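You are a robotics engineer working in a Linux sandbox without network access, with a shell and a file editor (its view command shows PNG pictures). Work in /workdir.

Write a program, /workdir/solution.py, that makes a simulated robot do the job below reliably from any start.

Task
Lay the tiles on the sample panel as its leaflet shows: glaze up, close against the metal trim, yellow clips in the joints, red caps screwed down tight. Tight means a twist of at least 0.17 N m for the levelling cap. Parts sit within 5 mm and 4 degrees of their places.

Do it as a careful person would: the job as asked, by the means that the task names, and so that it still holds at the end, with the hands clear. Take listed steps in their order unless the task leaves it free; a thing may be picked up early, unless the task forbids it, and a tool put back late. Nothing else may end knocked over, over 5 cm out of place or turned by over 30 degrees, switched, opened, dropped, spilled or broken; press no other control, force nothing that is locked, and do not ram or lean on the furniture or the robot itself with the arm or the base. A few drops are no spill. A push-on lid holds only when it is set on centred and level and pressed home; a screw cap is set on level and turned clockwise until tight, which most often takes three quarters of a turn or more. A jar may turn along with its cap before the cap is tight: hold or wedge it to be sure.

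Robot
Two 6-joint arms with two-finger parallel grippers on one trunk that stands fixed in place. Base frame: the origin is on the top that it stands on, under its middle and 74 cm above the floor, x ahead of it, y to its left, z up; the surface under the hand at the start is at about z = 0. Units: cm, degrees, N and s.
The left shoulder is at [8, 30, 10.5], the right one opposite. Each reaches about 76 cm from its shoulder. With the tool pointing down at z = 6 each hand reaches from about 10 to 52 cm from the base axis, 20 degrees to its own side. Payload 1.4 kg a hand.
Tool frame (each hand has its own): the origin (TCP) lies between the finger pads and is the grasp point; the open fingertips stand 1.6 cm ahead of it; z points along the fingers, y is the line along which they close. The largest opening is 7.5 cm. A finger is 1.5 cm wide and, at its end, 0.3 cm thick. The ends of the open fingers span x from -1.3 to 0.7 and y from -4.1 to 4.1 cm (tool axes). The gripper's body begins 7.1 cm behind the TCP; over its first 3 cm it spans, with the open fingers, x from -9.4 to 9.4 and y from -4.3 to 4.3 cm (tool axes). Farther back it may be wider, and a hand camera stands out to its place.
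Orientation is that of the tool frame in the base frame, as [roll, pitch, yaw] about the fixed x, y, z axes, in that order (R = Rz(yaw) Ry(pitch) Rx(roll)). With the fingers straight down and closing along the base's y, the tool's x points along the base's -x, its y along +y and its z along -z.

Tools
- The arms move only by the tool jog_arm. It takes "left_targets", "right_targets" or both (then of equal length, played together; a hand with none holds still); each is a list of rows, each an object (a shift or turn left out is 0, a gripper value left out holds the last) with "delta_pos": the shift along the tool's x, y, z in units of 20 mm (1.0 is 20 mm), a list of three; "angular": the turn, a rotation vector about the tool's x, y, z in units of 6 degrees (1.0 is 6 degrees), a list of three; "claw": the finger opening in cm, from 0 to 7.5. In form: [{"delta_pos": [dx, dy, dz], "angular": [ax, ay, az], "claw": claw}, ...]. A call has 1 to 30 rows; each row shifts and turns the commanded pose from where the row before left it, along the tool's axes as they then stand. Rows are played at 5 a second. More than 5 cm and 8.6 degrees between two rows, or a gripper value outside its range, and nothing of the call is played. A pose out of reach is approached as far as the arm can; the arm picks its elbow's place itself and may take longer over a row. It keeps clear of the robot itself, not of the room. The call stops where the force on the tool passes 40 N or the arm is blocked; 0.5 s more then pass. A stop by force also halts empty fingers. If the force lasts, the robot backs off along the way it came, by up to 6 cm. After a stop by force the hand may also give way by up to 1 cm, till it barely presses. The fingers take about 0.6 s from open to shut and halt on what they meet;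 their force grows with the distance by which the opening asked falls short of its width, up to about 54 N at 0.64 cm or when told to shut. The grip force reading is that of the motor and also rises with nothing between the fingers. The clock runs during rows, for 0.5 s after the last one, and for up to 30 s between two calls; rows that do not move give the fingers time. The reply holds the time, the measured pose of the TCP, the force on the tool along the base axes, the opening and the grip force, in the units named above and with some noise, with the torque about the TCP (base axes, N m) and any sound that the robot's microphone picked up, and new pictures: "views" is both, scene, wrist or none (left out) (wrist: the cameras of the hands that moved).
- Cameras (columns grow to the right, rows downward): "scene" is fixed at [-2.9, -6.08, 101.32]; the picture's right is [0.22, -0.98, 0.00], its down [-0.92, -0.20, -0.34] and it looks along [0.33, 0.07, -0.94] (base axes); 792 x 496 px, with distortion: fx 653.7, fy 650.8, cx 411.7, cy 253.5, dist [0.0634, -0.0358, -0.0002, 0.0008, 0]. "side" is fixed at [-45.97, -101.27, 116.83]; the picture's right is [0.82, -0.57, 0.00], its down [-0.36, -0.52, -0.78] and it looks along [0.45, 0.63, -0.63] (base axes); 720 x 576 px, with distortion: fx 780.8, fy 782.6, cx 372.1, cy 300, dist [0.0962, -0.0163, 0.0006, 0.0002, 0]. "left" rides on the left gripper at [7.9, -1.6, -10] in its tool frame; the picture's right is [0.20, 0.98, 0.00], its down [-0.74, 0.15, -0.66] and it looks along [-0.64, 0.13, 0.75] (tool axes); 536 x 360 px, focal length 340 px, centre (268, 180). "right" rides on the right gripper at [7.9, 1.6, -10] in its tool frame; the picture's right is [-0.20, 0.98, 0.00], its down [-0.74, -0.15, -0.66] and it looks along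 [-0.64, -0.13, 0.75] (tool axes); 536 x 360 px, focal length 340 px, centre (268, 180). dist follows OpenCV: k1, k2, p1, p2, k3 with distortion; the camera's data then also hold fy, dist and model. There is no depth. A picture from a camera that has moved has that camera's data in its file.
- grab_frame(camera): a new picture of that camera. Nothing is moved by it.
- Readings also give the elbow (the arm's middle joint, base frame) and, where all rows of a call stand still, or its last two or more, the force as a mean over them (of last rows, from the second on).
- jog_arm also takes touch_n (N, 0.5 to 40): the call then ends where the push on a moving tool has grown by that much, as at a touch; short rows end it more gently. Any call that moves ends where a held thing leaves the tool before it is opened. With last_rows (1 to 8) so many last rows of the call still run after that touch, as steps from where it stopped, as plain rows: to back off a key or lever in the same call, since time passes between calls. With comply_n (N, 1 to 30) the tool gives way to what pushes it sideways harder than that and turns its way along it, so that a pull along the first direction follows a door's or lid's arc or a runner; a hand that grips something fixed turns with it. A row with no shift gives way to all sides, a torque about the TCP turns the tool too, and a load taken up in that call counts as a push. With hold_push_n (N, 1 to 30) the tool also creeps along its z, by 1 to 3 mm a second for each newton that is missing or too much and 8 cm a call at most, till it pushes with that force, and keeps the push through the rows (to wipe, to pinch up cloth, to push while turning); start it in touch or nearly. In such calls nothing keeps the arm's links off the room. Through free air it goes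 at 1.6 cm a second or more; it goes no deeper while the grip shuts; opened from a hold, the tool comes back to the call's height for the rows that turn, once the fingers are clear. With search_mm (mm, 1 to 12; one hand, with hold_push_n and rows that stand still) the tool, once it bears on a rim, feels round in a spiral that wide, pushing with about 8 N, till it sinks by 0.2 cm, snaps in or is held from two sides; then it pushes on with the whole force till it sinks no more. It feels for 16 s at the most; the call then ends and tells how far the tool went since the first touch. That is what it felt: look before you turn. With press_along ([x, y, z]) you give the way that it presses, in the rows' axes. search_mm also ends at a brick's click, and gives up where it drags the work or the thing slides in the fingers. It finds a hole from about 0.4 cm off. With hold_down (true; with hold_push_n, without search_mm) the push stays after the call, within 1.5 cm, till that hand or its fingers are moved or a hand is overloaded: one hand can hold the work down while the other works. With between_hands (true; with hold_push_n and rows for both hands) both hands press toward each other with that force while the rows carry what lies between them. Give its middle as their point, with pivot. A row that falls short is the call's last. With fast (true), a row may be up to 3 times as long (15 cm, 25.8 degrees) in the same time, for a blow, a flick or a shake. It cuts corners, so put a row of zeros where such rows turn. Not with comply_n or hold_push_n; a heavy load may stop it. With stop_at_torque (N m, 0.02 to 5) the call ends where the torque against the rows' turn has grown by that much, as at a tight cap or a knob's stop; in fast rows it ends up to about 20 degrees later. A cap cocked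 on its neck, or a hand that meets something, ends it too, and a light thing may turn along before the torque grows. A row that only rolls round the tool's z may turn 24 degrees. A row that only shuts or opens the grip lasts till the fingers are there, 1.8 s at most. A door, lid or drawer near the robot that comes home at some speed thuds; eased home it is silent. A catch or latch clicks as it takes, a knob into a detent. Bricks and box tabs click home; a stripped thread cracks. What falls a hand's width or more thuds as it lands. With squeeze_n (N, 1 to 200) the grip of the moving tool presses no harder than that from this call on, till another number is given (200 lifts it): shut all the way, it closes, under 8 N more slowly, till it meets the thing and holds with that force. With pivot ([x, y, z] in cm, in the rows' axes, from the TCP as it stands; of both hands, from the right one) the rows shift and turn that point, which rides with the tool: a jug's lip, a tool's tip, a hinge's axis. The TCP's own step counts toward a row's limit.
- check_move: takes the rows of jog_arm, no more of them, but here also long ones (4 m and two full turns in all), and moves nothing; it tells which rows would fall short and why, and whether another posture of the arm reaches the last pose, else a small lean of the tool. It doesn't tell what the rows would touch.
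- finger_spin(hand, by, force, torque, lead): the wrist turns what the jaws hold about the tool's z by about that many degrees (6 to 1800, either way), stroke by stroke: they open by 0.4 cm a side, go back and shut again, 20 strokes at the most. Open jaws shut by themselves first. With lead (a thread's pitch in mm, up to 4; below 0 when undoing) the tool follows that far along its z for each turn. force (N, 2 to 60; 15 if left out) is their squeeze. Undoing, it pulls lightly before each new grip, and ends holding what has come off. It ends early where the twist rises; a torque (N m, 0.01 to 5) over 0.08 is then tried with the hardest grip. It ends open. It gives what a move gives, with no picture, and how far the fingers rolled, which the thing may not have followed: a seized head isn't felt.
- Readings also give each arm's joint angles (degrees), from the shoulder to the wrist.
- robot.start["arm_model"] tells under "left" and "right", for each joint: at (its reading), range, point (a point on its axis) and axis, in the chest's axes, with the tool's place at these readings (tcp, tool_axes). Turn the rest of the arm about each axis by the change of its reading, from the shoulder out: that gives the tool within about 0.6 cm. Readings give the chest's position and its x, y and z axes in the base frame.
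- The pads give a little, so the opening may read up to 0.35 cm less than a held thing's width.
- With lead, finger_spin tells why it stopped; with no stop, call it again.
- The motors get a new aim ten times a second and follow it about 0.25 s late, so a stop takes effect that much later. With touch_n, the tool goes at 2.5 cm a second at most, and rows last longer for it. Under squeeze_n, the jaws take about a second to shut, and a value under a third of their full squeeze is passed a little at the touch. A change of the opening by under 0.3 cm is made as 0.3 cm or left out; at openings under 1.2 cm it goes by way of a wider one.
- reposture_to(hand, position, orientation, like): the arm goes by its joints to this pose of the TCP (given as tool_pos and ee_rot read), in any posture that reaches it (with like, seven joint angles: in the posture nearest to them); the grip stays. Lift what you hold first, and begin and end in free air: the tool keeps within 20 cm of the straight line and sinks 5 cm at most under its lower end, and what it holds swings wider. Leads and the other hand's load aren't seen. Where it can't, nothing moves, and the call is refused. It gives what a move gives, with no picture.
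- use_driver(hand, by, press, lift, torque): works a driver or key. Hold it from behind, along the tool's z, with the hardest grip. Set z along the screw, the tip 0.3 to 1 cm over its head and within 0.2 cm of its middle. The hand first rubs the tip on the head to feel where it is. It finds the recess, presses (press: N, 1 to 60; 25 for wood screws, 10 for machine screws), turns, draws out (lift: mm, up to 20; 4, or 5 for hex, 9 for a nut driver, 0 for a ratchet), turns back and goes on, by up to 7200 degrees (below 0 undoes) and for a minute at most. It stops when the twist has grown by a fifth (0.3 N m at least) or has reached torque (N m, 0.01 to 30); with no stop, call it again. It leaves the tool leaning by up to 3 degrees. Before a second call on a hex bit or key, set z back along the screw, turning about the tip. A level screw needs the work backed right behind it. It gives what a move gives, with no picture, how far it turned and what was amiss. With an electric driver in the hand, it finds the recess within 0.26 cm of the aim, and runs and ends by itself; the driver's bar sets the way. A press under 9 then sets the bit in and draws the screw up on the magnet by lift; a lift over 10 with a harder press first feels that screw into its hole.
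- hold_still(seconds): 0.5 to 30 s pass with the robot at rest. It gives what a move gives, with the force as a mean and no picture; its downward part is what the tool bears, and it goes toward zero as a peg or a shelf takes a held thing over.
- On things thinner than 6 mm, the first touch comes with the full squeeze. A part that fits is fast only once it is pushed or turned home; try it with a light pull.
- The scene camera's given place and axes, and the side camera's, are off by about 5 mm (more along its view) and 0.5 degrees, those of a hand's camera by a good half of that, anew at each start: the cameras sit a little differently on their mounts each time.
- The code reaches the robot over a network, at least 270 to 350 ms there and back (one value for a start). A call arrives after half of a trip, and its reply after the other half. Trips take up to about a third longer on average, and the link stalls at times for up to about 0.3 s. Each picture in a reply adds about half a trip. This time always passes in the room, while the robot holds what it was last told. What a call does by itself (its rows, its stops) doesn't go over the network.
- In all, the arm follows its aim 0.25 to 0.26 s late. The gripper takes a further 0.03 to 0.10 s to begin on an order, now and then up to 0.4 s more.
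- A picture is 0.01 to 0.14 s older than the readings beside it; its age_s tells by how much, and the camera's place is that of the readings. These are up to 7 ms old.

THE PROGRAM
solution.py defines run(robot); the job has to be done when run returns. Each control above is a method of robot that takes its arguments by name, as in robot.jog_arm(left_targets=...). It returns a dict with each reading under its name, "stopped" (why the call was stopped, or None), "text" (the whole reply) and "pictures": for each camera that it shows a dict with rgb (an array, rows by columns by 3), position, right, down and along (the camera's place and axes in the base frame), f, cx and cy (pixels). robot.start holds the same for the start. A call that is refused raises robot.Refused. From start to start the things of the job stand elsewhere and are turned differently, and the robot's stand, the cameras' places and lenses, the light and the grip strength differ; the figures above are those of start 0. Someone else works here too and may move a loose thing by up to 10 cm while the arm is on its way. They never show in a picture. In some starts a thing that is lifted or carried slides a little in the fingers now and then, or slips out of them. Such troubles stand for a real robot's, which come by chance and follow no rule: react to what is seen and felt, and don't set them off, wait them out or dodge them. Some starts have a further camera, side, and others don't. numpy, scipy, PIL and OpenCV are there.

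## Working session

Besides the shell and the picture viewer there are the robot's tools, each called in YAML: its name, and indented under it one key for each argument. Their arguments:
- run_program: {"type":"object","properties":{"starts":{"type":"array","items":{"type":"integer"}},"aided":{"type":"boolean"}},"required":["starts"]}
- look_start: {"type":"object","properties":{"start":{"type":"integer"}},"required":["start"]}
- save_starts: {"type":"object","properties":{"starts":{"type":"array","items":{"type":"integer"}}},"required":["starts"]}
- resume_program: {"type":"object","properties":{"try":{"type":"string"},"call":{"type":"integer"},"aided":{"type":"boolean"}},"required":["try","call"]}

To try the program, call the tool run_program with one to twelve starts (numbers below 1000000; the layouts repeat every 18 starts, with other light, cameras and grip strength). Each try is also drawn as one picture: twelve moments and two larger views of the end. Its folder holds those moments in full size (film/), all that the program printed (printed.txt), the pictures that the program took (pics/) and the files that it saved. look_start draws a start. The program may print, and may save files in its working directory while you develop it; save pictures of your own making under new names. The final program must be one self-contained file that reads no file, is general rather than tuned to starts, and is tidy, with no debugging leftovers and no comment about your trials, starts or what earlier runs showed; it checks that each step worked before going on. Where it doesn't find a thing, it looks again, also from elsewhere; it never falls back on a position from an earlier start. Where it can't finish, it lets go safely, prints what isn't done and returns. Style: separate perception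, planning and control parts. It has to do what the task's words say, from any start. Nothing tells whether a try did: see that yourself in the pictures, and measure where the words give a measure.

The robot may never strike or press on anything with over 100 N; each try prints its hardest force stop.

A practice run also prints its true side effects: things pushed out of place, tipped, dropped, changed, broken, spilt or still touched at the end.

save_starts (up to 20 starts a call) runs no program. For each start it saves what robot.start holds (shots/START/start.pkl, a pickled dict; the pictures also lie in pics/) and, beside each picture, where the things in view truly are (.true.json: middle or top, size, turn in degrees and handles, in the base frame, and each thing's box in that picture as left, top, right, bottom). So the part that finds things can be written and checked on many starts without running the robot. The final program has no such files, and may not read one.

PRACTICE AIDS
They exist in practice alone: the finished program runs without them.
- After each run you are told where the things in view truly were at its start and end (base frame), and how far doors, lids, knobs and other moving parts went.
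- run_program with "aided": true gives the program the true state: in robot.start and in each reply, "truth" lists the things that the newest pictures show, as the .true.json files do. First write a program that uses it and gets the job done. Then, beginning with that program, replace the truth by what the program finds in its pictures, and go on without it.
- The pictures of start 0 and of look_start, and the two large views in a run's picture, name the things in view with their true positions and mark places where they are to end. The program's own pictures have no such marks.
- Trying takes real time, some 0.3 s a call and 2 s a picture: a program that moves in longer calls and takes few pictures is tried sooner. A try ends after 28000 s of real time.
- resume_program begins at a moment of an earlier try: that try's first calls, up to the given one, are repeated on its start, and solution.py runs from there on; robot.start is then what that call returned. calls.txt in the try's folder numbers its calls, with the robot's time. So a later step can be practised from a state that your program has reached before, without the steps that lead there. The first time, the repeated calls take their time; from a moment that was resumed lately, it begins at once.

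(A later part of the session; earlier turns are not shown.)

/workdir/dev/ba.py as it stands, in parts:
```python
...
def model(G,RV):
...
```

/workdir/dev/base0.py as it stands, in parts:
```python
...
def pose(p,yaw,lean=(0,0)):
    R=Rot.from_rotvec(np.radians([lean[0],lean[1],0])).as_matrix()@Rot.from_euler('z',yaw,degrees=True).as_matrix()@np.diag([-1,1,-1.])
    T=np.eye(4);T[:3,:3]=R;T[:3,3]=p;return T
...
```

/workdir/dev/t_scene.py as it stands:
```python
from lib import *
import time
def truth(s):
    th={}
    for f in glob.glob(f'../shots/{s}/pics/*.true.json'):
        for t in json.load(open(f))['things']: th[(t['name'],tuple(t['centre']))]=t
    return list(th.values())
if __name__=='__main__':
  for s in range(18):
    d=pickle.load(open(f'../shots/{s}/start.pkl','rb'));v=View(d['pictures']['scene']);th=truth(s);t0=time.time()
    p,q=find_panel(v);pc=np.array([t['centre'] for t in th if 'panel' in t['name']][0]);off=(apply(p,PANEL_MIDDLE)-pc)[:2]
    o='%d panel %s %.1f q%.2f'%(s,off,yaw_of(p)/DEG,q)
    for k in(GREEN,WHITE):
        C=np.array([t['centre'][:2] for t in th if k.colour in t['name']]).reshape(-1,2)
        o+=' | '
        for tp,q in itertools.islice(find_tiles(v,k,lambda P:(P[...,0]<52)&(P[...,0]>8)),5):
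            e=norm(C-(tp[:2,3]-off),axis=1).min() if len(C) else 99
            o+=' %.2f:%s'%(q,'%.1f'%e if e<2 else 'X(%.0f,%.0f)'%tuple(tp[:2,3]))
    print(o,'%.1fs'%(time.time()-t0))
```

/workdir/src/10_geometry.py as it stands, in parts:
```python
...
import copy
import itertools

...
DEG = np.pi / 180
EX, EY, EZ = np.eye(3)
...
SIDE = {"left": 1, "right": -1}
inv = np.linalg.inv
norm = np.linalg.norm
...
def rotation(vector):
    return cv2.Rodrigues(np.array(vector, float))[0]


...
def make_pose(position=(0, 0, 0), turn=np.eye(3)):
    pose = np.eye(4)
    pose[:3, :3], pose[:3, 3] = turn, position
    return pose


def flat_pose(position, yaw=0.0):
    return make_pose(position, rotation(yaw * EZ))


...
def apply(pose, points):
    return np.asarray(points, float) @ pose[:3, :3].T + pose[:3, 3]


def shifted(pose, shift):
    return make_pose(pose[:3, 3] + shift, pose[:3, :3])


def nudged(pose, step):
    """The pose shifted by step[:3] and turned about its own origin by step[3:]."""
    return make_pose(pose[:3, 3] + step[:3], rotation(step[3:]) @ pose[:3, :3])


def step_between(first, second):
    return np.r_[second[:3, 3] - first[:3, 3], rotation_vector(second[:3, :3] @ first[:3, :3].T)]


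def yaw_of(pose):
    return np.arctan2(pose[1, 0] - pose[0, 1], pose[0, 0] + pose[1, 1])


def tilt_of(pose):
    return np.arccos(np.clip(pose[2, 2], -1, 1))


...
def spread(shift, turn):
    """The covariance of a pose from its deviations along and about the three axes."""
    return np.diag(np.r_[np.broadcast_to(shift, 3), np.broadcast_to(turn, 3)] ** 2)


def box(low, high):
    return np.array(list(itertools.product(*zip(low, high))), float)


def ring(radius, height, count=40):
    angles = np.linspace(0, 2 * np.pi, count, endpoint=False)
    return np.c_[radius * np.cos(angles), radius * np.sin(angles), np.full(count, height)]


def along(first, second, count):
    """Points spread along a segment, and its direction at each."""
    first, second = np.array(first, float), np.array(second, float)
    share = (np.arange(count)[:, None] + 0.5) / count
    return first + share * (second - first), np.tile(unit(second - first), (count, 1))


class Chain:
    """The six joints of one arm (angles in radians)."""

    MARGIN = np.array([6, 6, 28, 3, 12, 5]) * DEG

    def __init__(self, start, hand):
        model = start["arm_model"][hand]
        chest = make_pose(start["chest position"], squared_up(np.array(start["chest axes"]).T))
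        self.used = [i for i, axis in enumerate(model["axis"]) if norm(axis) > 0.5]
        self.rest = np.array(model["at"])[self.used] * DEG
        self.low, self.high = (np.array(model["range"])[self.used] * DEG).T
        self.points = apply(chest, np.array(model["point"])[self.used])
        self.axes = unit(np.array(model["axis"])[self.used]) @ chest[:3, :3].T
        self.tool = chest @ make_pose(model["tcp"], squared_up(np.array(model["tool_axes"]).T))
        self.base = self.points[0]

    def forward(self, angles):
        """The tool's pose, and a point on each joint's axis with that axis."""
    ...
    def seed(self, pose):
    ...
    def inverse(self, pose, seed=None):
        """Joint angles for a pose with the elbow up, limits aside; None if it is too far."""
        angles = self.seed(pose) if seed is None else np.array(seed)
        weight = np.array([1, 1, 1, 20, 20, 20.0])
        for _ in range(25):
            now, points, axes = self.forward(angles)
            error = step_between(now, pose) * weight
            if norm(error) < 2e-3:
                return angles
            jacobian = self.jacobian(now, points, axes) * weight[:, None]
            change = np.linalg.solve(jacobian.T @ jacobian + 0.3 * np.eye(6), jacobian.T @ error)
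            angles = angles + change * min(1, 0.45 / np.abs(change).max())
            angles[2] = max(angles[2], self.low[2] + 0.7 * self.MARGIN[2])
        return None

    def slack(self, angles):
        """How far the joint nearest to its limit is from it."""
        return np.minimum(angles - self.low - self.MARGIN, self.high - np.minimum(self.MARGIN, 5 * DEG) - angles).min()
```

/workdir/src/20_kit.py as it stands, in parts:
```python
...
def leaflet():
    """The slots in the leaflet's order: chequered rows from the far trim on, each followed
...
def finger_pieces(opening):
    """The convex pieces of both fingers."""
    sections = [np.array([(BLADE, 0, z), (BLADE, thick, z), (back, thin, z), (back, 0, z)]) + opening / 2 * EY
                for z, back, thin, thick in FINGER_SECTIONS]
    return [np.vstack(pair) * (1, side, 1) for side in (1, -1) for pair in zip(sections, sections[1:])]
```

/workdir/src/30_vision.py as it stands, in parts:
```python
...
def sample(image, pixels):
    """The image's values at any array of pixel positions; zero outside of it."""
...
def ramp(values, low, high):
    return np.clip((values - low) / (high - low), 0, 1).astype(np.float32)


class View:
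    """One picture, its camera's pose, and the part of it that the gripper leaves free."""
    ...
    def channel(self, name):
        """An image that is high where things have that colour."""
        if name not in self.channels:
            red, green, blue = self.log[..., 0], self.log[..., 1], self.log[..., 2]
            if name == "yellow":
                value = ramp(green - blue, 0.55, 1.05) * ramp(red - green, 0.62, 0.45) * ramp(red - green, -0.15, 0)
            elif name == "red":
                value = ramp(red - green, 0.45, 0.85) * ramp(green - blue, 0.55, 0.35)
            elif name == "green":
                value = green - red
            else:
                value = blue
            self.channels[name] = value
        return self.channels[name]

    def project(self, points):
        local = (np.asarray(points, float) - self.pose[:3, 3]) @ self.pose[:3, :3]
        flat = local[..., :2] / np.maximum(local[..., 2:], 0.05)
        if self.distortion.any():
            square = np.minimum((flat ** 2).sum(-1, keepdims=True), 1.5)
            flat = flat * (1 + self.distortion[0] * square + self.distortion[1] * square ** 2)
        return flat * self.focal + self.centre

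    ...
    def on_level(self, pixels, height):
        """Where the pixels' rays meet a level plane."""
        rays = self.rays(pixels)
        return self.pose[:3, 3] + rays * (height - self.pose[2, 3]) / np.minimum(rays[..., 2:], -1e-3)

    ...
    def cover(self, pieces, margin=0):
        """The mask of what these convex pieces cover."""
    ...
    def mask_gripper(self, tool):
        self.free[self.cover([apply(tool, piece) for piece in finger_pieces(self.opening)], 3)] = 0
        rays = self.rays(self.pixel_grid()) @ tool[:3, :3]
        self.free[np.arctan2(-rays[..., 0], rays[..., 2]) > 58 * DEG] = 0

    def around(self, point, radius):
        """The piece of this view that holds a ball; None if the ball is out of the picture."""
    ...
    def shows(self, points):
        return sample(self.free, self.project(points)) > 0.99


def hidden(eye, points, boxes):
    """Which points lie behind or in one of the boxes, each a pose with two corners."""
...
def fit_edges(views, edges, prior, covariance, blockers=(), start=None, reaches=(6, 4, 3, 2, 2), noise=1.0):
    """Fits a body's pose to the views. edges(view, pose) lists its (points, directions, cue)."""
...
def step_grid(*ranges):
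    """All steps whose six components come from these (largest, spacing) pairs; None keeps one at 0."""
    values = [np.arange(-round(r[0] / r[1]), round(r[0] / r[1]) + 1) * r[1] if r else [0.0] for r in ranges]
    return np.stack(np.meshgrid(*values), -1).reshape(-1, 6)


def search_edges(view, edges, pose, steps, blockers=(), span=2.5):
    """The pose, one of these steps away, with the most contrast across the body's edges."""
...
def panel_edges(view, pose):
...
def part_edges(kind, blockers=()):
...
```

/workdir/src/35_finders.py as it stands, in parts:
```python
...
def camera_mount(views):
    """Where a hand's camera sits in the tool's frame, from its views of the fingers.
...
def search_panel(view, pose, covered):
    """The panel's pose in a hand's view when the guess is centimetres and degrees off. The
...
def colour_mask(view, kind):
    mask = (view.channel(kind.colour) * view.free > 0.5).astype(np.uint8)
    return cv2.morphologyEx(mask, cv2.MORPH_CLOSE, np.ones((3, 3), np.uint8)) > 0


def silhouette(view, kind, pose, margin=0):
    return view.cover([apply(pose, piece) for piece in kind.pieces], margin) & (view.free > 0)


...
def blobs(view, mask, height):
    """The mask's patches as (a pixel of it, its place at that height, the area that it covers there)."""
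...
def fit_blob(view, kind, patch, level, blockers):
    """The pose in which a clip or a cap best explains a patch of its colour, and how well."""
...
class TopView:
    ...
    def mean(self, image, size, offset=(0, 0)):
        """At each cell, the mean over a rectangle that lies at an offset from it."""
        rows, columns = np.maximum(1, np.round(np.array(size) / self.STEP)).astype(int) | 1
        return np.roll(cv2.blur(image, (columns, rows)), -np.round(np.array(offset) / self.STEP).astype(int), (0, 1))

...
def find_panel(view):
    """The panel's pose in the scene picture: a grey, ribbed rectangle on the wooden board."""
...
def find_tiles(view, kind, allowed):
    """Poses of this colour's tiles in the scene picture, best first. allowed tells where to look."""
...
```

View /workdir/dev/m.png

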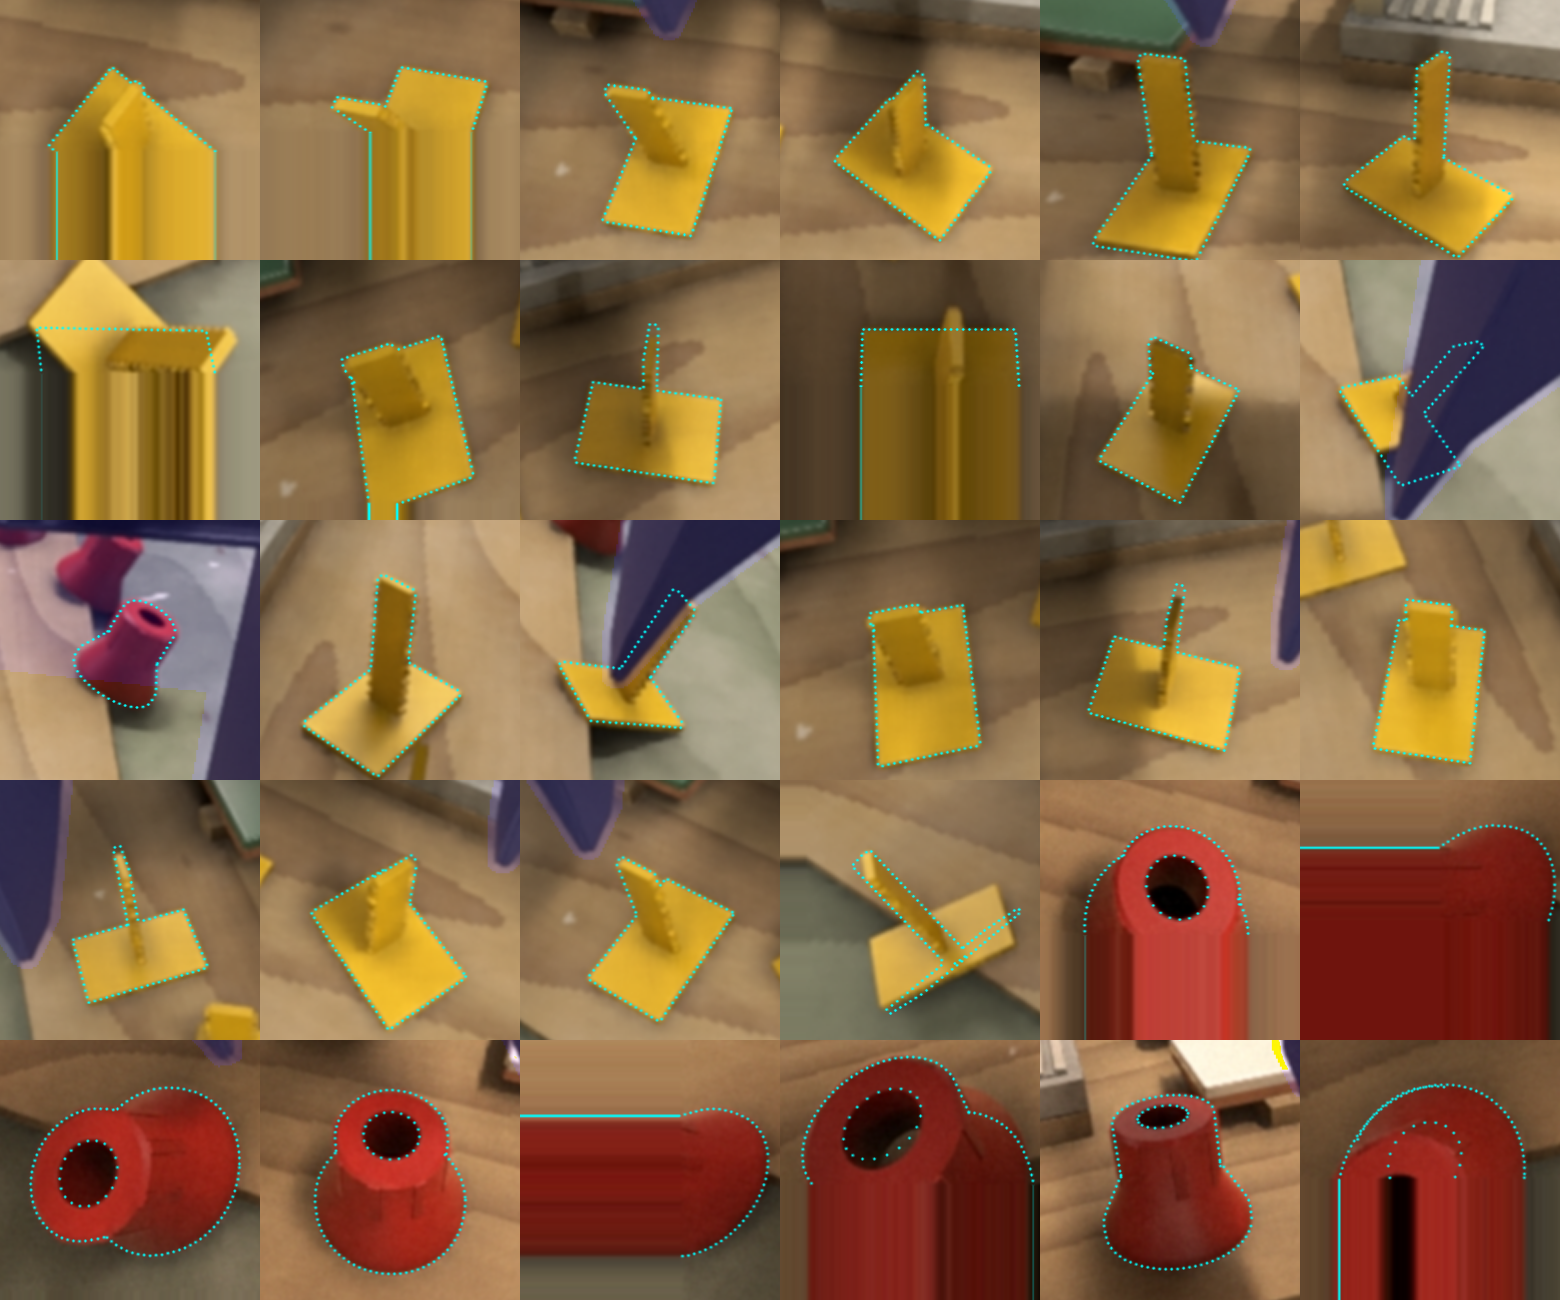

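```bash
cd /workdir/dev && cat > t_col.py <<'E'
from lib import *
from t_scene import truth
for s in range(18):
    d=pickle.load(open(f'../shots/{s}/start.pkl','rb'));v=View(d['pictures']['scene']);th=truth(s)
    p,q=find_panel(v)
    def col(v,P):
        c=sample(v.log,v.project(P));return np.median(np.c_[c[:,0]-c[:,1],c[:,1]-c[:,2],np.exp(c[:,1])/100],0)
    g=np.random.rand(300,3)
    o='%2d panel %s wood %s'%(s,col(v,apply(p,g*(-14,-20,0)+(-2,-8,3.4))),col(v,apply(p,g*(-6,-40,0)+(-21,0,.9))))
    for h in HANDS:
        w=View(d['pictures'][h]);T=w.pose@inv(pickle.load(open('fing.pkl','rb'))[1][s,h])
        o+=' %s %s'%(h[0],col(w,apply(T,g*(0,1,-2)+(.66,3.9*1,-2.))))
    off=apply(p,PANEL_MIDDLE)-[t['centre'] for t in th if 'panel' in t['name']][0]
    for k,n in(('clip',2),('cap',1)):
        C=[]
        for t in th:
            if k in t['name']:
                w=v.around(t['centre']+off*(1,1,0),2.5);c=w.log.reshape(-1,3);c=np.c_[c[:,0]-c[:,1],c[:,1]-c[:,2]];C.append(np.median(c[np.argsort(-c[:,n-1])[:150]],0))
        o+=' %s %s'%(k,np.median(C,0))
    print(o)
E
python t_col.py
```

```text
 0 panel [0.06 0.1  1.65] wood [0.21 0.33 1.47] l [0.06 0.14 0.55] r [0.16 0.18 0.55] clip [0.25 1.32] cap [1.14 0.27]
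 1 panel [0.08 0.15 2.  ] wood [0.23 0.37 1.78] l [0.04 0.1  0.53] r [0.11 0.14 0.58] clip [0.19 0.91] cap [0.81 0.24]
 2 panel [0.03 0.07 1.74] wood [0.17 0.29 1.54] l [0.02 0.07 0.46] r [0.03 0.05 0.47] clip [0.21 1.23] cap [0.92 0.18]
 3 panel [0.08 0.13 1.7 ] wood [0.23 0.35 1.43] l [0.06 0.18 0.3 ] r [0.14 0.2  0.42] clip [0.26 1.25] cap [1.09 0.26]
 4 panel [0.08 0.09 1.87] wood [0.22 0.32 1.71] l [0.05 0.06 0.55] r [0.08 0.09 0.49] clip [0.25 1.2 ] cap [1.06 0.17]
 5 panel [0.01 0.09 1.66] wood [0.15 0.31 1.51] l [0.04 0.11 0.5 ] r [0.09 0.14 0.49] clip [0.21 1.33] cap [0.96 0.19]
 6 panel [0.08 0.13 1.79] wood [0.22 0.36 1.52] l [0.09 0.1  0.54] r [0.09 0.14 0.6 ] clip [0.26 1.3 ] cap [1.04 0.27]
 7 panel [0.05 0.07 1.68] wood [0.19 0.28 1.53] l [0.09 0.12 0.47] r [0.13 0.14 0.48] clip [0.23 1.13] cap [0.89 0.14]
 8 panel [0.04 0.1  1.51] wood [0.18 0.31 1.28] l [0.07 0.12 0.49] r [0.08 0.12 0.57] clip [0.22 1.18] cap [1.03 0.23]
 9 panel [0.02 0.06 1.49] wood [0.16 0.28 1.29] l [0.02 0.09 0.39] r [0.13 0.13 0.48] clip [0.21 1.18] cap [1.09 0.18]
10 panel [0.01 0.05 1.7 ] wood [0.17 0.27 1.38] l [0.01 0.07 0.48] r [0.03 0.07 0.55] clip [0.19 1.17] cap [1.03 0.15]
11 panel [0.03 0.09 1.55] wood [0.17 0.32 1.42] l [0.06 0.14 0.43] r [0.09 0.2  0.59] clip [0.22 1.29] cap [1.02 0.22]
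12 panel [0.01 0.06 1.71] wood [0.16 0.28 1.51] l [0.01 0.11 0.4 ] r [0.05 0.12 0.45] clip [0.21 1.26] cap [1.01 0.14]
13 panel [0.04 0.09 1.74] wood [0.18 0.32 1.49] l [0.02 0.1  0.46] r [0.05 0.14 0.46] clip [0.24 1.46] cap [0.98 0.18]
14 panel [0.11 0.15 1.91] wood [0.24 0.37 1.7 ] l [0.08 0.13 0.62] r [0.08 0.14 0.57] clip [0.25 0.97] cap [1.03 0.33]
15 panel [0.04 0.11 1.71] wood [0.18 0.34 1.5 ] l [0.06 0.13 0.5 ] r [0.08 0.15 0.48] clip [0.23 1.33] cap [1.13 0.28]
16 panel [0.05 0.1  1.57] wood [0.19 0.33 1.4 ] l [0.08 0.11 0.41] r [0.06 0.09 0.56] clip [0.24 1.28] cap [1.1 0.2]
17 panel [0.04 0.08 1.71] wood [0.18 0.3  1.5 ] l [0.04 0.1  0.56] r [0.05 0.09 0.52] clip [0.22 1.2 ] cap [0.94 0.19]
```

```bash
cd /workdir && python - <<'E'
s=open('/workdir/src/30_vision.py').read()
s=s.replace('''value = ramp(green - blue, 0.55, 1.05) * ramp(red - green, 0.62, 0.45) * ramp(red - green, -0.15, 0)''',
'''value = (ramp(green - blue - 1.3 * np.maximum(red - green, 0.15), 0.12, 0.55)
                         * ramp(red - green, -0.15, 0))''')
open('/workdir/src/30_vision.py','w').write(s)
s=open('/workdir/src/10_geometry.py').read()
s=s.replace('''    def slack(self, angles):
        """How far the joint nearest to its limit is from it."""
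        return np.minimum(angles - self.low - self.MARGIN, self.high - np.minimum(self.MARGIN, 5 * DEG) - angles).min()
''','''    def nearest(self, pose, seed):
        """Joint angles within the limits that reach a pose's place, and its turn as far as they can."""
        angles, weight = np.clip(seed, self.low, self.high), np.array([1, 1, 1, 2, 2, 2.0])
        for _ in range(12):
            now, points, axes = self.forward(angles)
            error = step_between(now, pose) * weight
            jacobian = self.jacobian(now, points, axes) * weight[:, None]
            for _ in range(2):
                change = np.linalg.solve(jacobian.T @ jacobian + 0.2 * np.eye(6), jacobian.T @ error)
                jacobian[:, (angles <= self.low) & (change < 0) | (angles >= self.high) & (change > 0)] = 0
            angles = np.clip(angles + change * min(1, 0.3 / max(np.abs(change).max(), 1e-9)), self.low, self.high)
            if np.abs(change).max() < 1e-4:
                break
        return angles

    def slack(self, angles):
        """How far the joint nearest to its limit is from it."""
        return np.minimum(angles - self.low, self.high - angles).min()
''')
s=s.replace('''        self.low, self.high = (np.array(model["range"])[self.used] * DEG).T
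''','''        self.low, self.high = ((np.array(model["range"])[self.used] + self.MARGINS) * DEG).T
''')
s=s.replace("    MARGIN = np.array([6, 6, 28, 3, 12, 5]) * DEG\n","    MARGINS = np.array([(6, -6), (6, -6), (28, -8), (3, -3), (12, -12), (4, -4)])\n")
s=s.replace("angles[2] = max(angles[2], self.low[2] + 0.7 * self.MARGIN[2])","angles[2] = max(angles[2], self.low[2] - 8 * DEG)")
s=s.replace("for _ in range(25):","for _ in range(14):")
s=s.replace('''def yaw_of(''','''def between(first, second, share):
    return nudged(first, share * step_between(first, second))


def yaw_of(''')
open('/workdir/src/10_geometry.py','w').write(s)
E
cat > src/40_state.py <<'E'
# ======================================================================================
# Perception: what is known of the arms and the bench
# ======================================================================================

class Setback(Exception):
    """A step did not work; it may be tried again after a new look."""


class Calibration:
    """A Kalman filter over the panel's place and over what each arm's readings miss: for each
    joint an offset and a give under the hand's weight, a shift of the arm's base, and a small
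    drift of the tool that fades as it travels. Its frame is the scene camera's base frame."""

    OFFSETS, GIVES, BASE, DRIFT = slice(0, 6), slice(6, 12), slice(12, 15), slice(15, 21)
    ARM = {"left": np.arange(21), "right": np.arange(21, 42)}
    PANEL = np.arange(42, 45)
    GIVE = np.array([0, 0.01, 0.02, 0.075, 0.08, 0.05]) * DEG
    DRIFT_SPREAD = np.r_[[0.1] * 3, [0.25 * DEG] * 3]
    HAND_MASS_AT, USUAL_LEVERS = (-3, 0, -10), np.array([0, 35, 24, 0, 0, 0])

    def __init__(self, start):
        self.chains = {hand: Chain(start, hand) for hand in HANDS}
        arm = np.r_[np.zeros(6), self.GIVE, np.zeros(9)]
        doubt = np.r_[np.array([0.7, 0.6, 0.6, 2.5, 2, 2]) * DEG, 0.3 * self.GIVE + 0.01 * DEG, 1.3, 1.3, 0.3,
                      self.DRIFT_SPREAD]
        self.state = np.r_[arm, arm, np.zeros(3)]
        self.covariance = np.diag(np.r_[doubt, doubt, np.zeros(3)] ** 2)
        self.last_seen_from = {hand: np.eye(4) for hand in HANDS}

    def panel(self, state=None):
        x, y, yaw = (self.state if state is None else state)[self.PANEL]
        return flat_pose((x, y, 0), yaw)

    def place_panel(self, pose):
        self.state[self.PANEL] = pose[0, 3], pose[1, 3], yaw_of(pose)
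        self.covariance[self.PANEL] = self.covariance[:, self.PANEL] = 0
        self.doubt_panel(0.4, 1.2 * DEG)

    def doubt_panel(self, shift, turn):
        """Allows for the panel having slid, and having turned about its middle."""
        swing = turn * np.r_[np.cross(EZ, -self.panel()[:3, :3] @ PANEL_MIDDLE)[:2], 1]
        self.covariance[np.ix_(self.PANEL, self.PANEL)] += np.diag([shift ** 2, shift ** 2, 0]) + np.outer(swing, swing)

    def bends(self, hand, angles, state=None):
        """By how much the joints truly stand off these readings."""
        arm = (self.state if state is None else state)[self.ARM[hand]]
        pose, points, axes = self.chains[hand].forward(angles)
        levers = self.chains[hand].jacobian(make_pose(apply(pose, self.HAND_MASS_AT)), points, axes)[2]
        return arm[self.OFFSETS] - arm[self.GIVES] * (levers + self.USUAL_LEVERS)

    def tool(self, hand, angles, reading=None, state=None):
        """The tool's true pose at these joint readings; its own reading is finer than theirs."""
        arm, chain = (self.state if state is None else state)[self.ARM[hand]], self.chains[hand]
        pose = chain.forward(angles + self.bends(hand, angles, state))[0]
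        if reading is not None:
            pose = pose @ inv(chain.forward(angles)[0]) @ reading
        return shifted(nudged(pose, arm[self.DRIFT]), arm[self.BASE])

    def angles_for(self, hand, tool, seed=None):
        """The joint readings at which the tool is truly at this pose, limits aside, or None."""
        arm = self.state[self.ARM[hand]]
        true = self.chains[hand].inverse(nudged(shifted(tool, -arm[self.BASE]), -arm[self.DRIFT]), seed)
        return None if true is None else true - self.bends(hand, true - self.bends(hand, true))

    def arrive(self, hand, reading):
        """Lets the drift fade for the way that the tool has come since its last look."""
        way = step_between(self.last_seen_from[hand], reading)
        kept = 0.95 * np.exp(-norm(way[:3]) / 20 - norm(way[3:]) / (70 * DEG))
        drift = self.ARM[hand][self.DRIFT]
        self.state[drift] *= kept
        self.covariance[drift] *= kept
        self.covariance[:, drift] *= kept
        self.covariance[drift, drift] += (1 - kept ** 2) * self.DRIFT_SPREAD ** 2
        self.last_seen_from[hand] = reading

    def slopes(self, hand, angles):
        """How the panel's pose, as seen from the hand, changes with each part of the state."""
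        tool, panel = self.tool(hand, angles), self.panel()
        slopes = np.zeros((6, len(self.state)))
        for i in np.r_[self.ARM[hand], self.PANEL]:
            state = self.state.copy()
            state[i] += 1e-5
            slopes[:, i] = step_between(panel, tool @ inv(self.tool(hand, angles, None, state)) @ self.panel(state)) / 1e-5
        return slopes

    def expected_spread(self, slopes):
        return slopes @ self.covariance @ slopes.T

    def surprise(self, slopes, seen):
        step = step_between(self.panel(), seen)
        return step @ np.linalg.solve(self.expected_spread(slopes), step)

    def absorb(self, hand, angles, slopes, fit):
        """Takes in a fit of the panel that was made with the expected spread as its prior."""
        expected, tool = self.expected_spread(slopes), self.tool(hand, angles)
        gain = self.covariance @ slopes.T @ inv(expected)
        for _ in range(3):
            self.state += gain @ step_between(tool @ inv(self.tool(hand, angles)) @ self.panel(), fit.pose)
        self.covariance -= gain @ (expected - fit.covariance) @ gain.T
        self.covariance = (self.covariance + self.covariance.T) / 2


class Part:
    """A tile, clip or cap. It is sure once a hand's camera has measured its pose."""

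    def __init__(self, kind, pose, sure=False):
        self.kind, self.pose, self.sure = kind, pose, sure
        self.slot, self.held = None, False

    @property
    def middle(self):
        return apply(self.pose, self.kind.middle)

    @property
    def loose(self):
        return self.slot is None and not self.held


class Bench:
    """Where the board, the panel and the parts are."""

    def __init__(self, calibration):
        self.calibration, self.board, self.parts = calibration, np.eye(4), []

    @property
    def panel(self):
        return self.calibration.panel()

    def loose(self, kind):
        return [part for part in self.parts if part.kind is kind and part.loose]

    def carry_along(self, former_panel):
        """Moves what lies on the panel with it, after the panel's pose has changed."""
        for part in self.parts:
            if part.slot is not None:
                part.pose = self.panel @ inv(former_panel) @ part.pose

    def in_work_area(self, places):
        local = (np.asarray(places)[..., :2] - self.board[:2, 3]) @ self.board[:2, :2]
        return ((local > BOARD[0][:2] - (26, 6)) & (local < BOARD[1][:2] + (5, 6))).all(-1)

    def levels_at(self, point):
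        """The heights of the level faces that a part here may stand on, the likeliest first."""
        def within(pose, low, high, margin):
            local = apply(inv(pose), point)[:2]
            return (local > low[:2] - margin).all() and (local < high[:2] + margin).all()

        if within(self.panel, PANEL_LOW, PANEL_HIGH, 0):
            return [RIB_TOP, SLAB_TOP, TILE_TOP]
        if any(within(self.board, *rack, 1) for rack in RACKS):
            return [RACK_TOP, BOARD_TOP]
        return [BOARD_TOP] if within(self.board, *BOARD, 0) else [0.0]

    def blockers(self, but=None):
        """The boxes that may hide something from a camera."""
        boxes = [(self.panel, *trim) for trim in TRIMS]
        boxes.append((self.panel, PANEL_LOW + 0.15, PANEL_HIGH - 0.15))
        for part in self.parts:
            if part is not but and (part.sure or part.kind.shape == "tile"):
                boxes += [(part.pose, low - 0.04, high + 0.04) for low, high in part.kind.boxes]
        return boxes

    def note(self, kind, pose, sure):
        """Enters a loose part, in place of one of its kind that was thought to be about there."""
        middle = apply(pose, kind.middle)
        near = [part for part in self.loose(kind) if norm((part.middle - middle)[:2]) < 2.2]
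        if not near:
            self.parts.append(Part(kind, pose, sure))
            return self.parts[-1]
        part = min(near, key=lambda part: norm(part.middle - middle))
        if sure or not part.sure or norm((part.middle - middle)[:2]) > 1.5:
            part.pose, part.sure = pose, sure
        return part


class Eyes:
    """Takes pictures and keeps the calibration and the bench up to date with them."""

    HELD_SPREAD = {"tile": spread((0.5, 0.1, 0.2), np.array([2, 4, 1.2]) * DEG),
                   "clip": spread((0.4, 0.15, 0.2), np.array([2, 5, 2]) * DEG),
                   "cap": spread((0.4, 0.12, 0.2), np.array([2.5, 5, 1]) * DEG)}

    def __init__(self, link, bench):
        self.link, self.bench, self.calibration = link, bench, bench.calibration
        self.finger_views, self.mounts = {}, {}

    def learn_mount(self, arm, picture):
        view = View(picture, arm.opening)
        view.pose = inv(arm.reading) @ view.pose
        views = self.finger_views.setdefault(arm.hand, [])
        views.append(view)
        for other in views:
            other.pose = view.pose
        mount = camera_mount(views)
        if mount is not None or arm.hand not in self.mounts:
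            self.mounts[arm.hand] = view.pose if mount is None else mount

    def look(self, arm, learn_mount=False):
        """A hand's view, posed on the bench. Measures the part in the hand and the panel on the way."""
        picture = self.link.picture(arm.hand)
        if learn_mount:
            self.learn_mount(arm, picture)
        view = View(picture, arm.opening)
        view.pose = self.mounts[arm.hand]
        view.mask_gripper(np.eye(4))
        if arm.load is not None:
            self.measure_load(arm, view)
        self.calibration.arrive(arm.hand, arm.reading)
        view.pose = arm.tool @ self.mounts[arm.hand]
        view.shows_panel = self.measure_panel(arm, view)
        if arm.load is not None:
            arm.load.pose = view.pose @ inv(self.mounts[arm.hand]) @ arm.in_hand
        return view

    def measure_load(self, arm, view):
        kind = arm.load.kind
        edges, doubt = part_edges(kind), self.HELD_SPREAD[kind.shape]
        fit = fit_edges([view], edges, arm.in_hand, doubt, reaches=(8, 6, 4, 3, 2, 2))
        if fit.share < 0.85 or kind.shape == "tile":
            steps = step_grid((2.4, 0.2), None, (0.8, 0.2), None, (16 * DEG, 2 * DEG), None)
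            start = search_edges(view, edges, arm.in_hand, steps)
            other = fit_edges([view], edges, start, doubt, reaches=(6, 4, 3, 2, 2))
            fit = other if other.agreed > fit.agreed + 3 else fit
        if fit.share < 0.5 or fit.agreed < 15:
            raise Setback(f"the {kind.name} is not seen in the hand")
        arm.in_hand = fit.pose
        view.load_fit = fit

    def measure_panel(self, arm, view):
        """Fits the panel if enough of it shows, and corrects the calibration and the view's pose."""
        calibration, former = self.calibration, self.bench.panel
        if arm.load is not None:
            arm.load.pose = arm.tool @ arm.in_hand
        blockers = self.bench.blockers()[:2] + self.bench.blockers()[3:]
        points = apply(former, np.vstack([edge[0] for edge in panel_edges(view, former)]))
        if (view.shows(points) & ~hidden(view.pose[:3, 3], points, blockers)).sum() < 70:
            return False
        slopes = calibration.slopes(arm.hand, arm.angles)
        expected = calibration.expected_spread(slopes)

        def fit_from(start, doubt):
            moved = [(start @ inv(former) @ pose, *size) for pose, *size in blockers]
            if arm.load is not None:
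                moved += [(arm.load.pose, *size) for size in arm.load.kind.boxes]
            return fit_edges([view], panel_edges, former, doubt, moved, start)

        wide = expected + spread(1.0, 1.5 * DEG)
        fits = [fit_from(former, expected)]
        if fits[0].share < 0.9:
            start = search_edges(view, panel_edges, former, step_grid((1.2, 0.3), (1.6, 0.08), None, None, None, None),
                                 blockers, span=2)
            fits.append(fit_from(start, wide))
        if max(fit.share for fit in fits) < 0.85:
            covered = view.cover([apply(pose, box(*size)) for pose, *size in blockers[2:]], 4)
            start = search_panel(view, former, covered)
            if start is not None:
                fits.append(fit_from(start, wide))
        best = max(fits, key=lambda fit: fit.agreed * fit.share * (1.1 if fit is fits[0] else 1))
        view.panel_fit = best
        if best.share < 0.65 or best.agreed < 60:
            return False
        if calibration.surprise(slopes, best.pose) > 30:
            calibration.doubt_panel(1.0, 3 * DEG)
        fit = fit_from(best.pose, calibration.expected_spread(slopes))
        calibration.absorb(arm.hand, arm.angles, slopes, fit)
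        self.bench.carry_along(former)
        view.pose = arm.tool @ self.mounts[arm.hand]
        return True

    def shown_share(self, view, part, pose=None):
        """How much of a part's outline lies in the free part of the view."""
        pose = part.pose if pose is None else pose
        points = apply(pose, np.vstack([edge[0] for edge in part_edges(part.kind)(view, pose)]))
        return (view.shows(points) & ~hidden(view.pose[:3, 3], points, self.bench.blockers(part))).mean()

    def settled(self, view, kind, fit, blockers):
        """The fit with the part flat on the face under it, if that suits the picture as well."""
        level = min(self.bench.levels_at(fit.pose[:3, 3]), key=lambda level: abs(level - fit.pose[2, 3]))
        if tilt_of(fit.pose) > 9 * DEG or abs(level - fit.pose[2, 3]) > 0.7:
            return fit
        flat = flat_pose(view.on_level(view.project(fit.pose[:3, 3]), level), yaw_of(fit.pose))
        doubt = spread((0.5, 0.5, 0.03 if view.shows_panel else 0.1), np.array([0.3, 0.3, 5]) * DEG)
        other = fit_edges([view], part_edges(kind, blockers), flat, doubt, blockers, reaches=(4, 3, 2, 2))
        return other if other.agreed >= 0.85 * fit.agreed else fit

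    def measure(self, view, part, within=0.0):
        """Measures a part that is about where it is thought to be, give or take so much."""
        blockers = self.bench.blockers(part)
        edges, start = part_edges(part.kind, blockers), part.pose
        if within:
            turn = (6 * DEG, 1.5 * DEG) if part.kind is not CAP else None
            start = search_edges(view, edges, start, step_grid((within, 0.15), (within, 0.15), None, None, None, turn), blockers)
        fit = fit_edges([view], edges, start, spread((0.5, 0.5, 0.3), np.array([3, 3, 5]) * DEG), blockers,
                        reaches=(7, 5, 3, 2, 2))
        fit = view.part_fit = self.settled(view, part.kind, fit, blockers)
        if fit.share < 0.6 or fit.agreed < 25:
            return False
        part.pose, part.sure = fit.pose, True
        return True

    def unexplained(self, view, kind, margin):
        """The kind's colour in the view, without the parts that are laid or held."""
        mask = colour_mask(view, kind)
        for part in self.bench.parts:
            if part.kind is kind and not part.loose:
                mask &= ~silhouette(view, kind, part.pose, margin)
        return mask

    def detect(self, view):
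        """Measures each loose clip and cap that a hand's view shows whole."""
        for kind in (CLIP, CAP):
            for patch, place, area in blobs(view, self.unexplained(view, kind, 6), 2.0):
                if not (1.5 < area < 25 and norm(place - view.pose[:3, 3]) < 27 and self.bench.in_work_area(place)):
                    continue
                near = min(self.bench.loose(kind), key=lambda part: norm(part.middle - place), default=None)
                near = near if near is not None and norm((near.middle - place)[:2]) < 3 else Part(kind, np.eye(4))
                blockers = self.bench.blockers(near)
                fit, quality = fit_blob(view, kind, patch, self.bench.levels_at(place)[0], blockers)
                if quality > 0.78 and self.shown_share(view, near, fit.pose) > 0.85:
                    self.bench.note(kind, self.settled(view, kind, fit, blockers).pose, True)

    def scene(self, picture, arms):
        view = View(picture)
        for arm in arms:
            view.free[view.cover(arm.hulls())] = 0
        return view

    def find_panel(self, view):
        pose, quality = find_panel(view)
        if quality < 0.2:
            raise Setback("the panel is not seen")
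        former = self.bench.panel
        self.calibration.place_panel(pose)
        self.bench.carry_along(former)

    def find_loose_parts(self, view):
        """Makes the list of loose parts agree with the scene picture."""
        bench, found = self.bench, []
        for kind in KINDS:
            missing = (3 if kind.shape == "tile" else 4) - sum(p.kind is kind and not p.loose for p in bench.parts)
            if kind.shape == "tile":
                def allowed(places):
                    inside = bench.in_work_area(places)
                    for part in bench.parts:
                        if part.kind is kind and part.slot is not None:
                            inside &= (np.abs((places - part.pose[:2, 3]) @ part.pose[:2, :2]) > (3, 9)).any(2)
                    return inside

                places = [(pose[:3, 3], yaw_of(pose)) for pose, _ in itertools.islice(find_tiles(view, kind, allowed), missing)]
                height = RACK_TOP
            else:
                patches = [(place, area) for _, place, area in blobs(view, self.unexplained(view, kind, 4), 1.5)
                           if 2.2 < area < 30 and bench.in_work_area(place)]
                patches.sort(key=lambda patch: norm(patch[0] - apply(bench.board, PANEL_MIDDLE - 12 * EX)))
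                places, height = [(place, 0.0) for place, _ in patches[:missing + 1]], 1.5 - kind.middle[2]
            for place, yaw in places:
                level, eye = bench.levels_at(place)[0], view.pose[:3, 3]
                place = place + (level - height) * (place - eye) / (place - eye)[2]
                found.append(bench.note(kind, flat_pose(np.r_[place[:2], level], yaw), False))
        bench.parts = [part for part in bench.parts if part in found or not part.loose]


E
cat > src/50_planning.py <<'E'
# ======================================================================================
# Planning
# ======================================================================================

def tool_pose(tip, heading, lean=0.0):
    """The tool with its fingertips at a point, its camera looking along the heading, and its
    fingers leaning that way from straight down."""
    turn = rotation(heading * EZ) @ rotation(-lean * EY) @ np.diag([-1.0, 1, -1])
    return make_pose(tip - FINGERTIP * turn[:, 2], turn)


def backed(tool, distance):
    return shifted(tool, -distance * tool[:3, 2])


def wire(corners, spacing):
    """Points along the edges of a box, or of a piece given as two sections of four corners."""
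    pairs = [(i, i + 4) for i in range(4)] + [(i + k, (i + 1) % 4 + k) for i in range(4) for k in (0, 4)]
    return np.vstack([corners] + [along(corners[i], corners[j], int(norm(corners[i] - corners[j]) / spacing))[0]
                                  for i, j in pairs])


def box_wire(low, high, spacing):
    return wire(box(low, high)[[0, 1, 3, 2, 4, 5, 7, 6]], spacing)


@functools.lru_cache(maxsize=None)
def gripper_points(opening):
    fingers = [wire(piece, 0.5 if piece[:, 2].max() > -2 else 1.0) for piece in finger_pieces(opening)]
    points = np.vstack(fingers + [box_wire(*PALM, 1.5), box_wire(*CAMERA_BODY, 1.8)])
    return np.unique(points.round(2), axis=0)


def part_points(kind):
    return kind.corners if kind is CAP else np.vstack([box_wire(*size, 0.6) for size in kind.boxes])


class Obstacles:
    """Upright prisms, each a rectangle grown by a radius. Fingertips may come close to the
    top of those that parts lie on."""

    TALL, NEAR = 99.0, 0.3

    def __init__(self, bench, but=()):
        self.rows = []
        self.add_box(bench.board, (-200, -200, 0), (200, 200, 0), self.NEAR)
        for size in (BOARD, *RACKS):
            self.add_box(bench.board, *size, self.NEAR)
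        self.add_box(bench.panel, PANEL_LOW, np.r_[PANEL_HIGH[:2], RIB_TOP], self.NEAR)
        for trim in TRIMS:
            self.add_box(bench.panel, *trim)
        for start, top in ((3.3, 4), (5.8, 8), (8.8, 13), (11.8, 26)):
            self.add_box(bench.board, (start, -60, 0), (40, 30, top))
        self.add_post((0, 0), 5.0, 3.0)
        self.add_post((0, 0), 3.8, self.TALL)
        for chain in bench.calibration.chains.values():
            self.add_post(chain.base, 6.5, self.TALL)
        for part in bench.parts:
            if part.held or part in but:
                continue
            if part.kind.shape != "tile" and not part.sure:
                self.add_post(part.middle, 2.8, part.pose[2, 3] + 4.6)
            elif part.kind is CAP and tilt_of(part.pose) < 35 * DEG:
                for radius, height in ((SKIRT_RADIUS, 1.0), (NECK_RADIUS + 0.1, CAP_HEIGHT)):
                    self.add_post(apply(part.pose, 0.8 * height * EZ), radius, apply(part.pose, ring(radius, height))[:, 2].max())
            else:
                for size in part.kind.boxes:
                    self.add_box(part.pose, *size)
        self.rows = np.array(self.rows, np.float32)

    def add_post(self, centre, radius, top):
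        self.rows.append((centre[0], centre[1], 1, 0, 0, 0, radius, top, 0))

    def add_box(self, pose, low, high, allowance=0.0):
        corners = apply(pose, box(low, high))
        centre, size, angle = cv2.minAreaRect(corners[:, :2].astype(np.float32))
        self.rows.append((*centre, np.cos(angle * DEG), np.sin(angle * DEG), size[0] / 2, size[1] / 2, 0,
                          corners[:, 2].max(), allowance))

    def gaps(self, points):
        """How far each point is beside each prism, and how far above it."""
        x, y, cosine, sine, half_x, half_y, radius, top, _ = self.rows.T
        points = points.astype(np.float32)
        dx, dy = points[:, :1] - x, points[:, 1:2] - y
        beside = np.hypot(np.maximum(np.abs(dx * cosine + dy * sine) - half_x, 0),
                          np.maximum(np.abs(dy * cosine - dx * sine) - half_y, 0)) - radius
        return beside, points[:, 2:] - top

    def clearance(self, points):
        beside, above = self.gaps(points)
        return np.maximum(np.where(beside > 0, beside, -9), above + self.rows[:, 8]).min()

    def lift(self, points, side, height):
        """How much higher the points must be to pass with these margins over all that is not tall."""
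        beside, above = self.gaps(points)
        return max(0.0, ((height - above) * (beside < side) * (self.rows[:, 7] < self.TALL)).max())


class Grip:
    """A way to hold a part: the tool's pose in the part's frame, and the part's width between the pads."""

    def __init__(self, height, heading, lean, width, cost=0.0):
        self.pose = tool_pose((height + BLADE * abs(np.sin(lean * DEG))) * EZ, heading * DEG, lean * DEG)
        self.width, self.cost = width, cost + (lean / 14) ** 2
        self.opening = min(width + 2.2, WIDEST)


GRIPS = {"tile": [Grip(0.15, 90, lean, TILE[0]) for lean in (0, 8, 16, 24, 32, -12)],
         "clip": [Grip(1.85, heading, lean, width, cost) for lean in (0, 10, 20, 30, -12, -24)
                  for heading, width, cost in ((90, STEM[0], 0), (0, STEM[1], 5))],
         "cap": [Grip(1.6, 0, lean, 2 * NECK_RADIUS) for lean in (0, 12, 24, -15)]}
SYMMETRIES = {shape: [flat_pose((0, 0, 0), yaw * DEG) for yaw in range(0, 360, step)]
              for shape, step in (("tile", 180), ("clip", 180), ("cap", 20))}


class Planner:
    """Chooses hands, grips, viewpoints and paths."""

    CLEAR, HOVER, UNREACHABLE = 0.3, 3.5, 30.0
    PARKED = np.array([62, -28, 108, 62, 90, 0]) * DEG

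    def __init__(self, bench):
        self.bench, self.calibration, self.chains = bench, bench.calibration, bench.calibration.chains

    def parked(self, hand):
        return self.PARKED * (-SIDE[hand], 1, 1, 1, 1, 1)

    def posture(self, hand, tool, seed=None):
        """The joint readings for a true pose of the tool, or None if it is beyond the joints' limits."""
        chain = self.chains[hand]
        if seed is None and (norm(tool[:2, 3] - chain.base[:2]) > 68 or abs(chain.seed(tool)[5]) > 135 * DEG):
            return None
        angles = self.calibration.angles_for(hand, tool, seed)
        return angles if angles is not None and chain.slack(angles) >= 0 else None

    def strain(self, hand, angles):
        """A cost that grows near the joints' limits and with the wrist turned far."""
        return max(0.0, 1 - self.chains[hand].slack(angles) / (12 * DEG)) ** 2 * 2 + 0.15 * angles[5] ** 2

    def reach_cost(self, hand, tools, opening, obstacles):
        """What it costs to pass through these tool poses; None if one is out of reach or not clear."""
        angles, cost = None, 0.0
        for tool in tools:
            angles = self.posture(hand, tool, angles)
            if angles is None:
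                return None
            cost = max(cost, self.strain(hand, angles))
        clearance = min(obstacles.clearance(apply(tool, gripper_points(round(opening, 1)))) for tool in tools)
        return cost + 3 * max(0.0, 0.45 - clearance) if clearance >= self.CLEAR else None

    def take(self, hand, part, grip, obstacles):
        """The cost of taking a part with this grip, and its pose turned to suit the hand best."""
        options = []
        for symmetry in SYMMETRIES[part.kind.shape]:
            tool = part.pose @ symmetry @ grip.pose
            if tool[2, 2] < -0.7:
                cost = self.reach_cost(hand, (tool, backed(tool, self.HOVER)), grip.opening, obstacles)
                if cost is not None:
                    options.append((cost, part.pose @ symmetry))
        return min(options, key=lambda option: option[0], default=None)

    def lay(self, hand, slot, grip_pose, width, obstacles):
        """The cost of laying a part that is held so, and the pose in which it is set down."""
        shape, options = slot.kind.shape, []
        for short in {"tile": (1.2, 1.6, 2.0), "clip": (2.6,), "cap": (0.0,)}[shape]:
            for symmetry in SYMMETRIES[shape]:
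                pose = self.bench.panel @ shifted(slot.pose, -short * EX) @ symmetry
                tool = pose @ grip_pose
                tools = [tool, shifted(tool, (3.6 if shape == "cap" else 2.0) * EZ)]
                if shape == "clip":
                    tools.append(shifted(tool, short * self.bench.panel[:3, 0]))
                cost = self.reach_cost(hand, tools, width + 0.7, obstacles)
                if cost is not None:
                    options.append((cost + short, pose))
            if options:
                break
        return min(options, key=lambda option: option[0], default=None)

    def takes(self, part, grips):
        obstacles = Obstacles(self.bench, [part])
        options = {(hand, grip): self.take(hand, part, grip, obstacles) for hand in HANDS for grip in grips}
        return {key: option for key, option in options.items() if option is not None}

    def lays(self, slot, but):
        stems = [part for part in self.bench.parts if slot.kind is CAP and part.kind is CLIP]
        obstacles = Obstacles(self.bench, but + stems)
        options = {(hand, grip): self.lay(hand, slot, grip.pose, grip.width, obstacles)
                   for hand in HANDS for grip in GRIPS[slot.kind.shape]}
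        return {key: option for key, option in options.items() if option is not None}

    def route(self, takes, lays):
        """The cheapest (cost, hand, grip, pose) that serves both to take and to lay."""
        options = [(cost + lays[hand, grip][0] + grip.cost, hand, grip, pose)
                   for (hand, grip), (cost, pose) in takes.items() if (hand, grip) in lays]
        return min(options, key=lambda option: option[0], default=(self.UNREACHABLE, None, None, None))

    def choose(self, slots):
        """The part for the first of these slots, so that the others can be served too, and its route."""
        parts = self.bench.loose(slots[0].kind)
        takes = [self.takes(part, GRIPS[part.kind.shape]) for part in parts]
        routes = [[self.route(take, lays) for take in takes] for lays in (self.lays(slot, parts) for slot in slots[:len(parts)])]
        order = min(itertools.permutations(range(len(parts)), len(routes)),
                    key=lambda order: sum(row[i][0] for row, i in zip(routes, order)) + 0.05 * routes[0][order[0]][0])
        return (parts[order[0]], *routes[0][order[0]][1:])

    def viewpoints(self, hand, target, heading=None, lean=15 * DEG, distance=7.5, opening=WIDEST):
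        """Tool poses from which the hand's camera sees a point, with their costs, the best first."""
        obstacles, options = Obstacles(self.bench), []
        for own_heading, own_lean in itertools.product(np.arange(-180, 180, 15) * DEG, np.array([-15, 0, 15, 30]) * DEG):
            tool = tool_pose(np.zeros(3), own_heading, own_lean)
            tool[:3, 3] = target - tool[:3, :3] @ (-1.5, 0, distance)
            angles = self.posture(hand, tool)
            if angles is not None and obstacles.clearance(apply(tool, gripper_points(opening))) > 1.0:
                aside = 0 if heading is None else 2 * (1 - np.cos(own_heading - heading))
                options.append((self.strain(hand, angles) + 2 * aside + 3 * (own_lean - lean) ** 2, tool))
        return sorted(options, key=lambda option: option[0])

    def pusher(self, hand, contact, direction, travel, part, near):
        """The pose in which the shut fingers touch a tile's side to push it, near a given pose."""
        obstacles, options = Obstacles(self.bench, [part]), []
        for turn, lean in itertools.product((90, -90), (0, 8, 16, 24, 32, -12)):
            heading = np.arctan2(direction[1], direction[0]) + turn * DEG
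            tool = tool_pose(contact + (0.2 + BLADE * abs(np.sin(lean * DEG))) * EZ - 0.4 * direction, heading, lean * DEG)
            tool = shifted(tool, 0.4 * np.array([np.cos(heading), np.sin(heading), 0]))
            tools = [shifted(tool, 1.5 * EZ - 0.7 * direction), shifted(tool, -0.7 * direction), shifted(tool, travel * direction)]
            cost = self.reach_cost(hand, tools, 0.0, obstacles)
            if cost is not None:
                options.append((cost + (lean / 20) ** 2 + norm(step_between(near, tool)[3:]), tool))
        return min(options, key=lambda option: option[0], default=None)

    def path(self, hand, start, goal, opening, load=None):
        """Three runs of postures: up from the start, across above all things, and down to the goal.
        load holds the points of a carried part in the tool's frame."""
        chain, obstacles = self.chains[hand], Obstacles(self.bench)
        body = gripper_points(round(opening, 1))
        body = body if load is None else np.vstack([body, load])
        way = step_between(chain.forward(start)[0], chain.forward(goal)[0])
        count = 2 + int(max(norm(way[:3]) / 1.2, np.abs(goal - start).max() / (4 * DEG)))
        line = start + np.linspace(0, 1, count)[:, None] * (goal - start)

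        def raised(angles, height):
            return chain.nearest(shifted(chain.forward(angles)[0], height * EZ), angles) if height > 0.01 else angles

        across, heights, steps = line, np.zeros(count), np.abs(np.subtract.outer(np.arange(count), np.arange(count)))
        for _ in range(4):
            lifts = np.array([obstacles.lift(apply(self.calibration.tool(hand, angles), body), 1.2, 1.5) for angles in across])
            if lifts.max() < 0.25:
                break
            heights = (np.where(lifts > 0, heights + lifts, heights) - 0.5 * np.maximum(steps - 1, 0)).max(1)
            across = [raised(angles, height) for angles, height in zip(line, heights)]
        if min(obstacles.clearance(apply(self.calibration.tool(hand, angles), body)) for angles in across) < 0:
            raise Setback("no clear path is found")
        up, down = ([raised(end, height) for height in np.linspace(0, top, 2 + int(top))]
                    for end, top in ((start, heights[0]), (goal, heights[-1])))
        return [up] * (heights[0] > 0.05) + [across] + [down[::-1]] * (heights[-1] > 0.05)


E
cat > src/60_control.py <<'E'
# ======================================================================================
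# Control
# ======================================================================================

class Link:
    """The robot and its newest readings."""

    def __init__(self, robot):
        self.robot, self.readings = robot, dict(robot.start)

    def call(self, control, **arguments):
        try:
            reply = getattr(self.robot, control)(**arguments)
        except self.robot.Refused as refusal:
            raise Setback(f"{control} is refused: {refusal}") from refusal
        self.readings.update(reply)
        return reply

    def picture(self, camera):
        return self.call("grab_frame", camera=camera)["pictures"][camera]


def paced(poses, speed):
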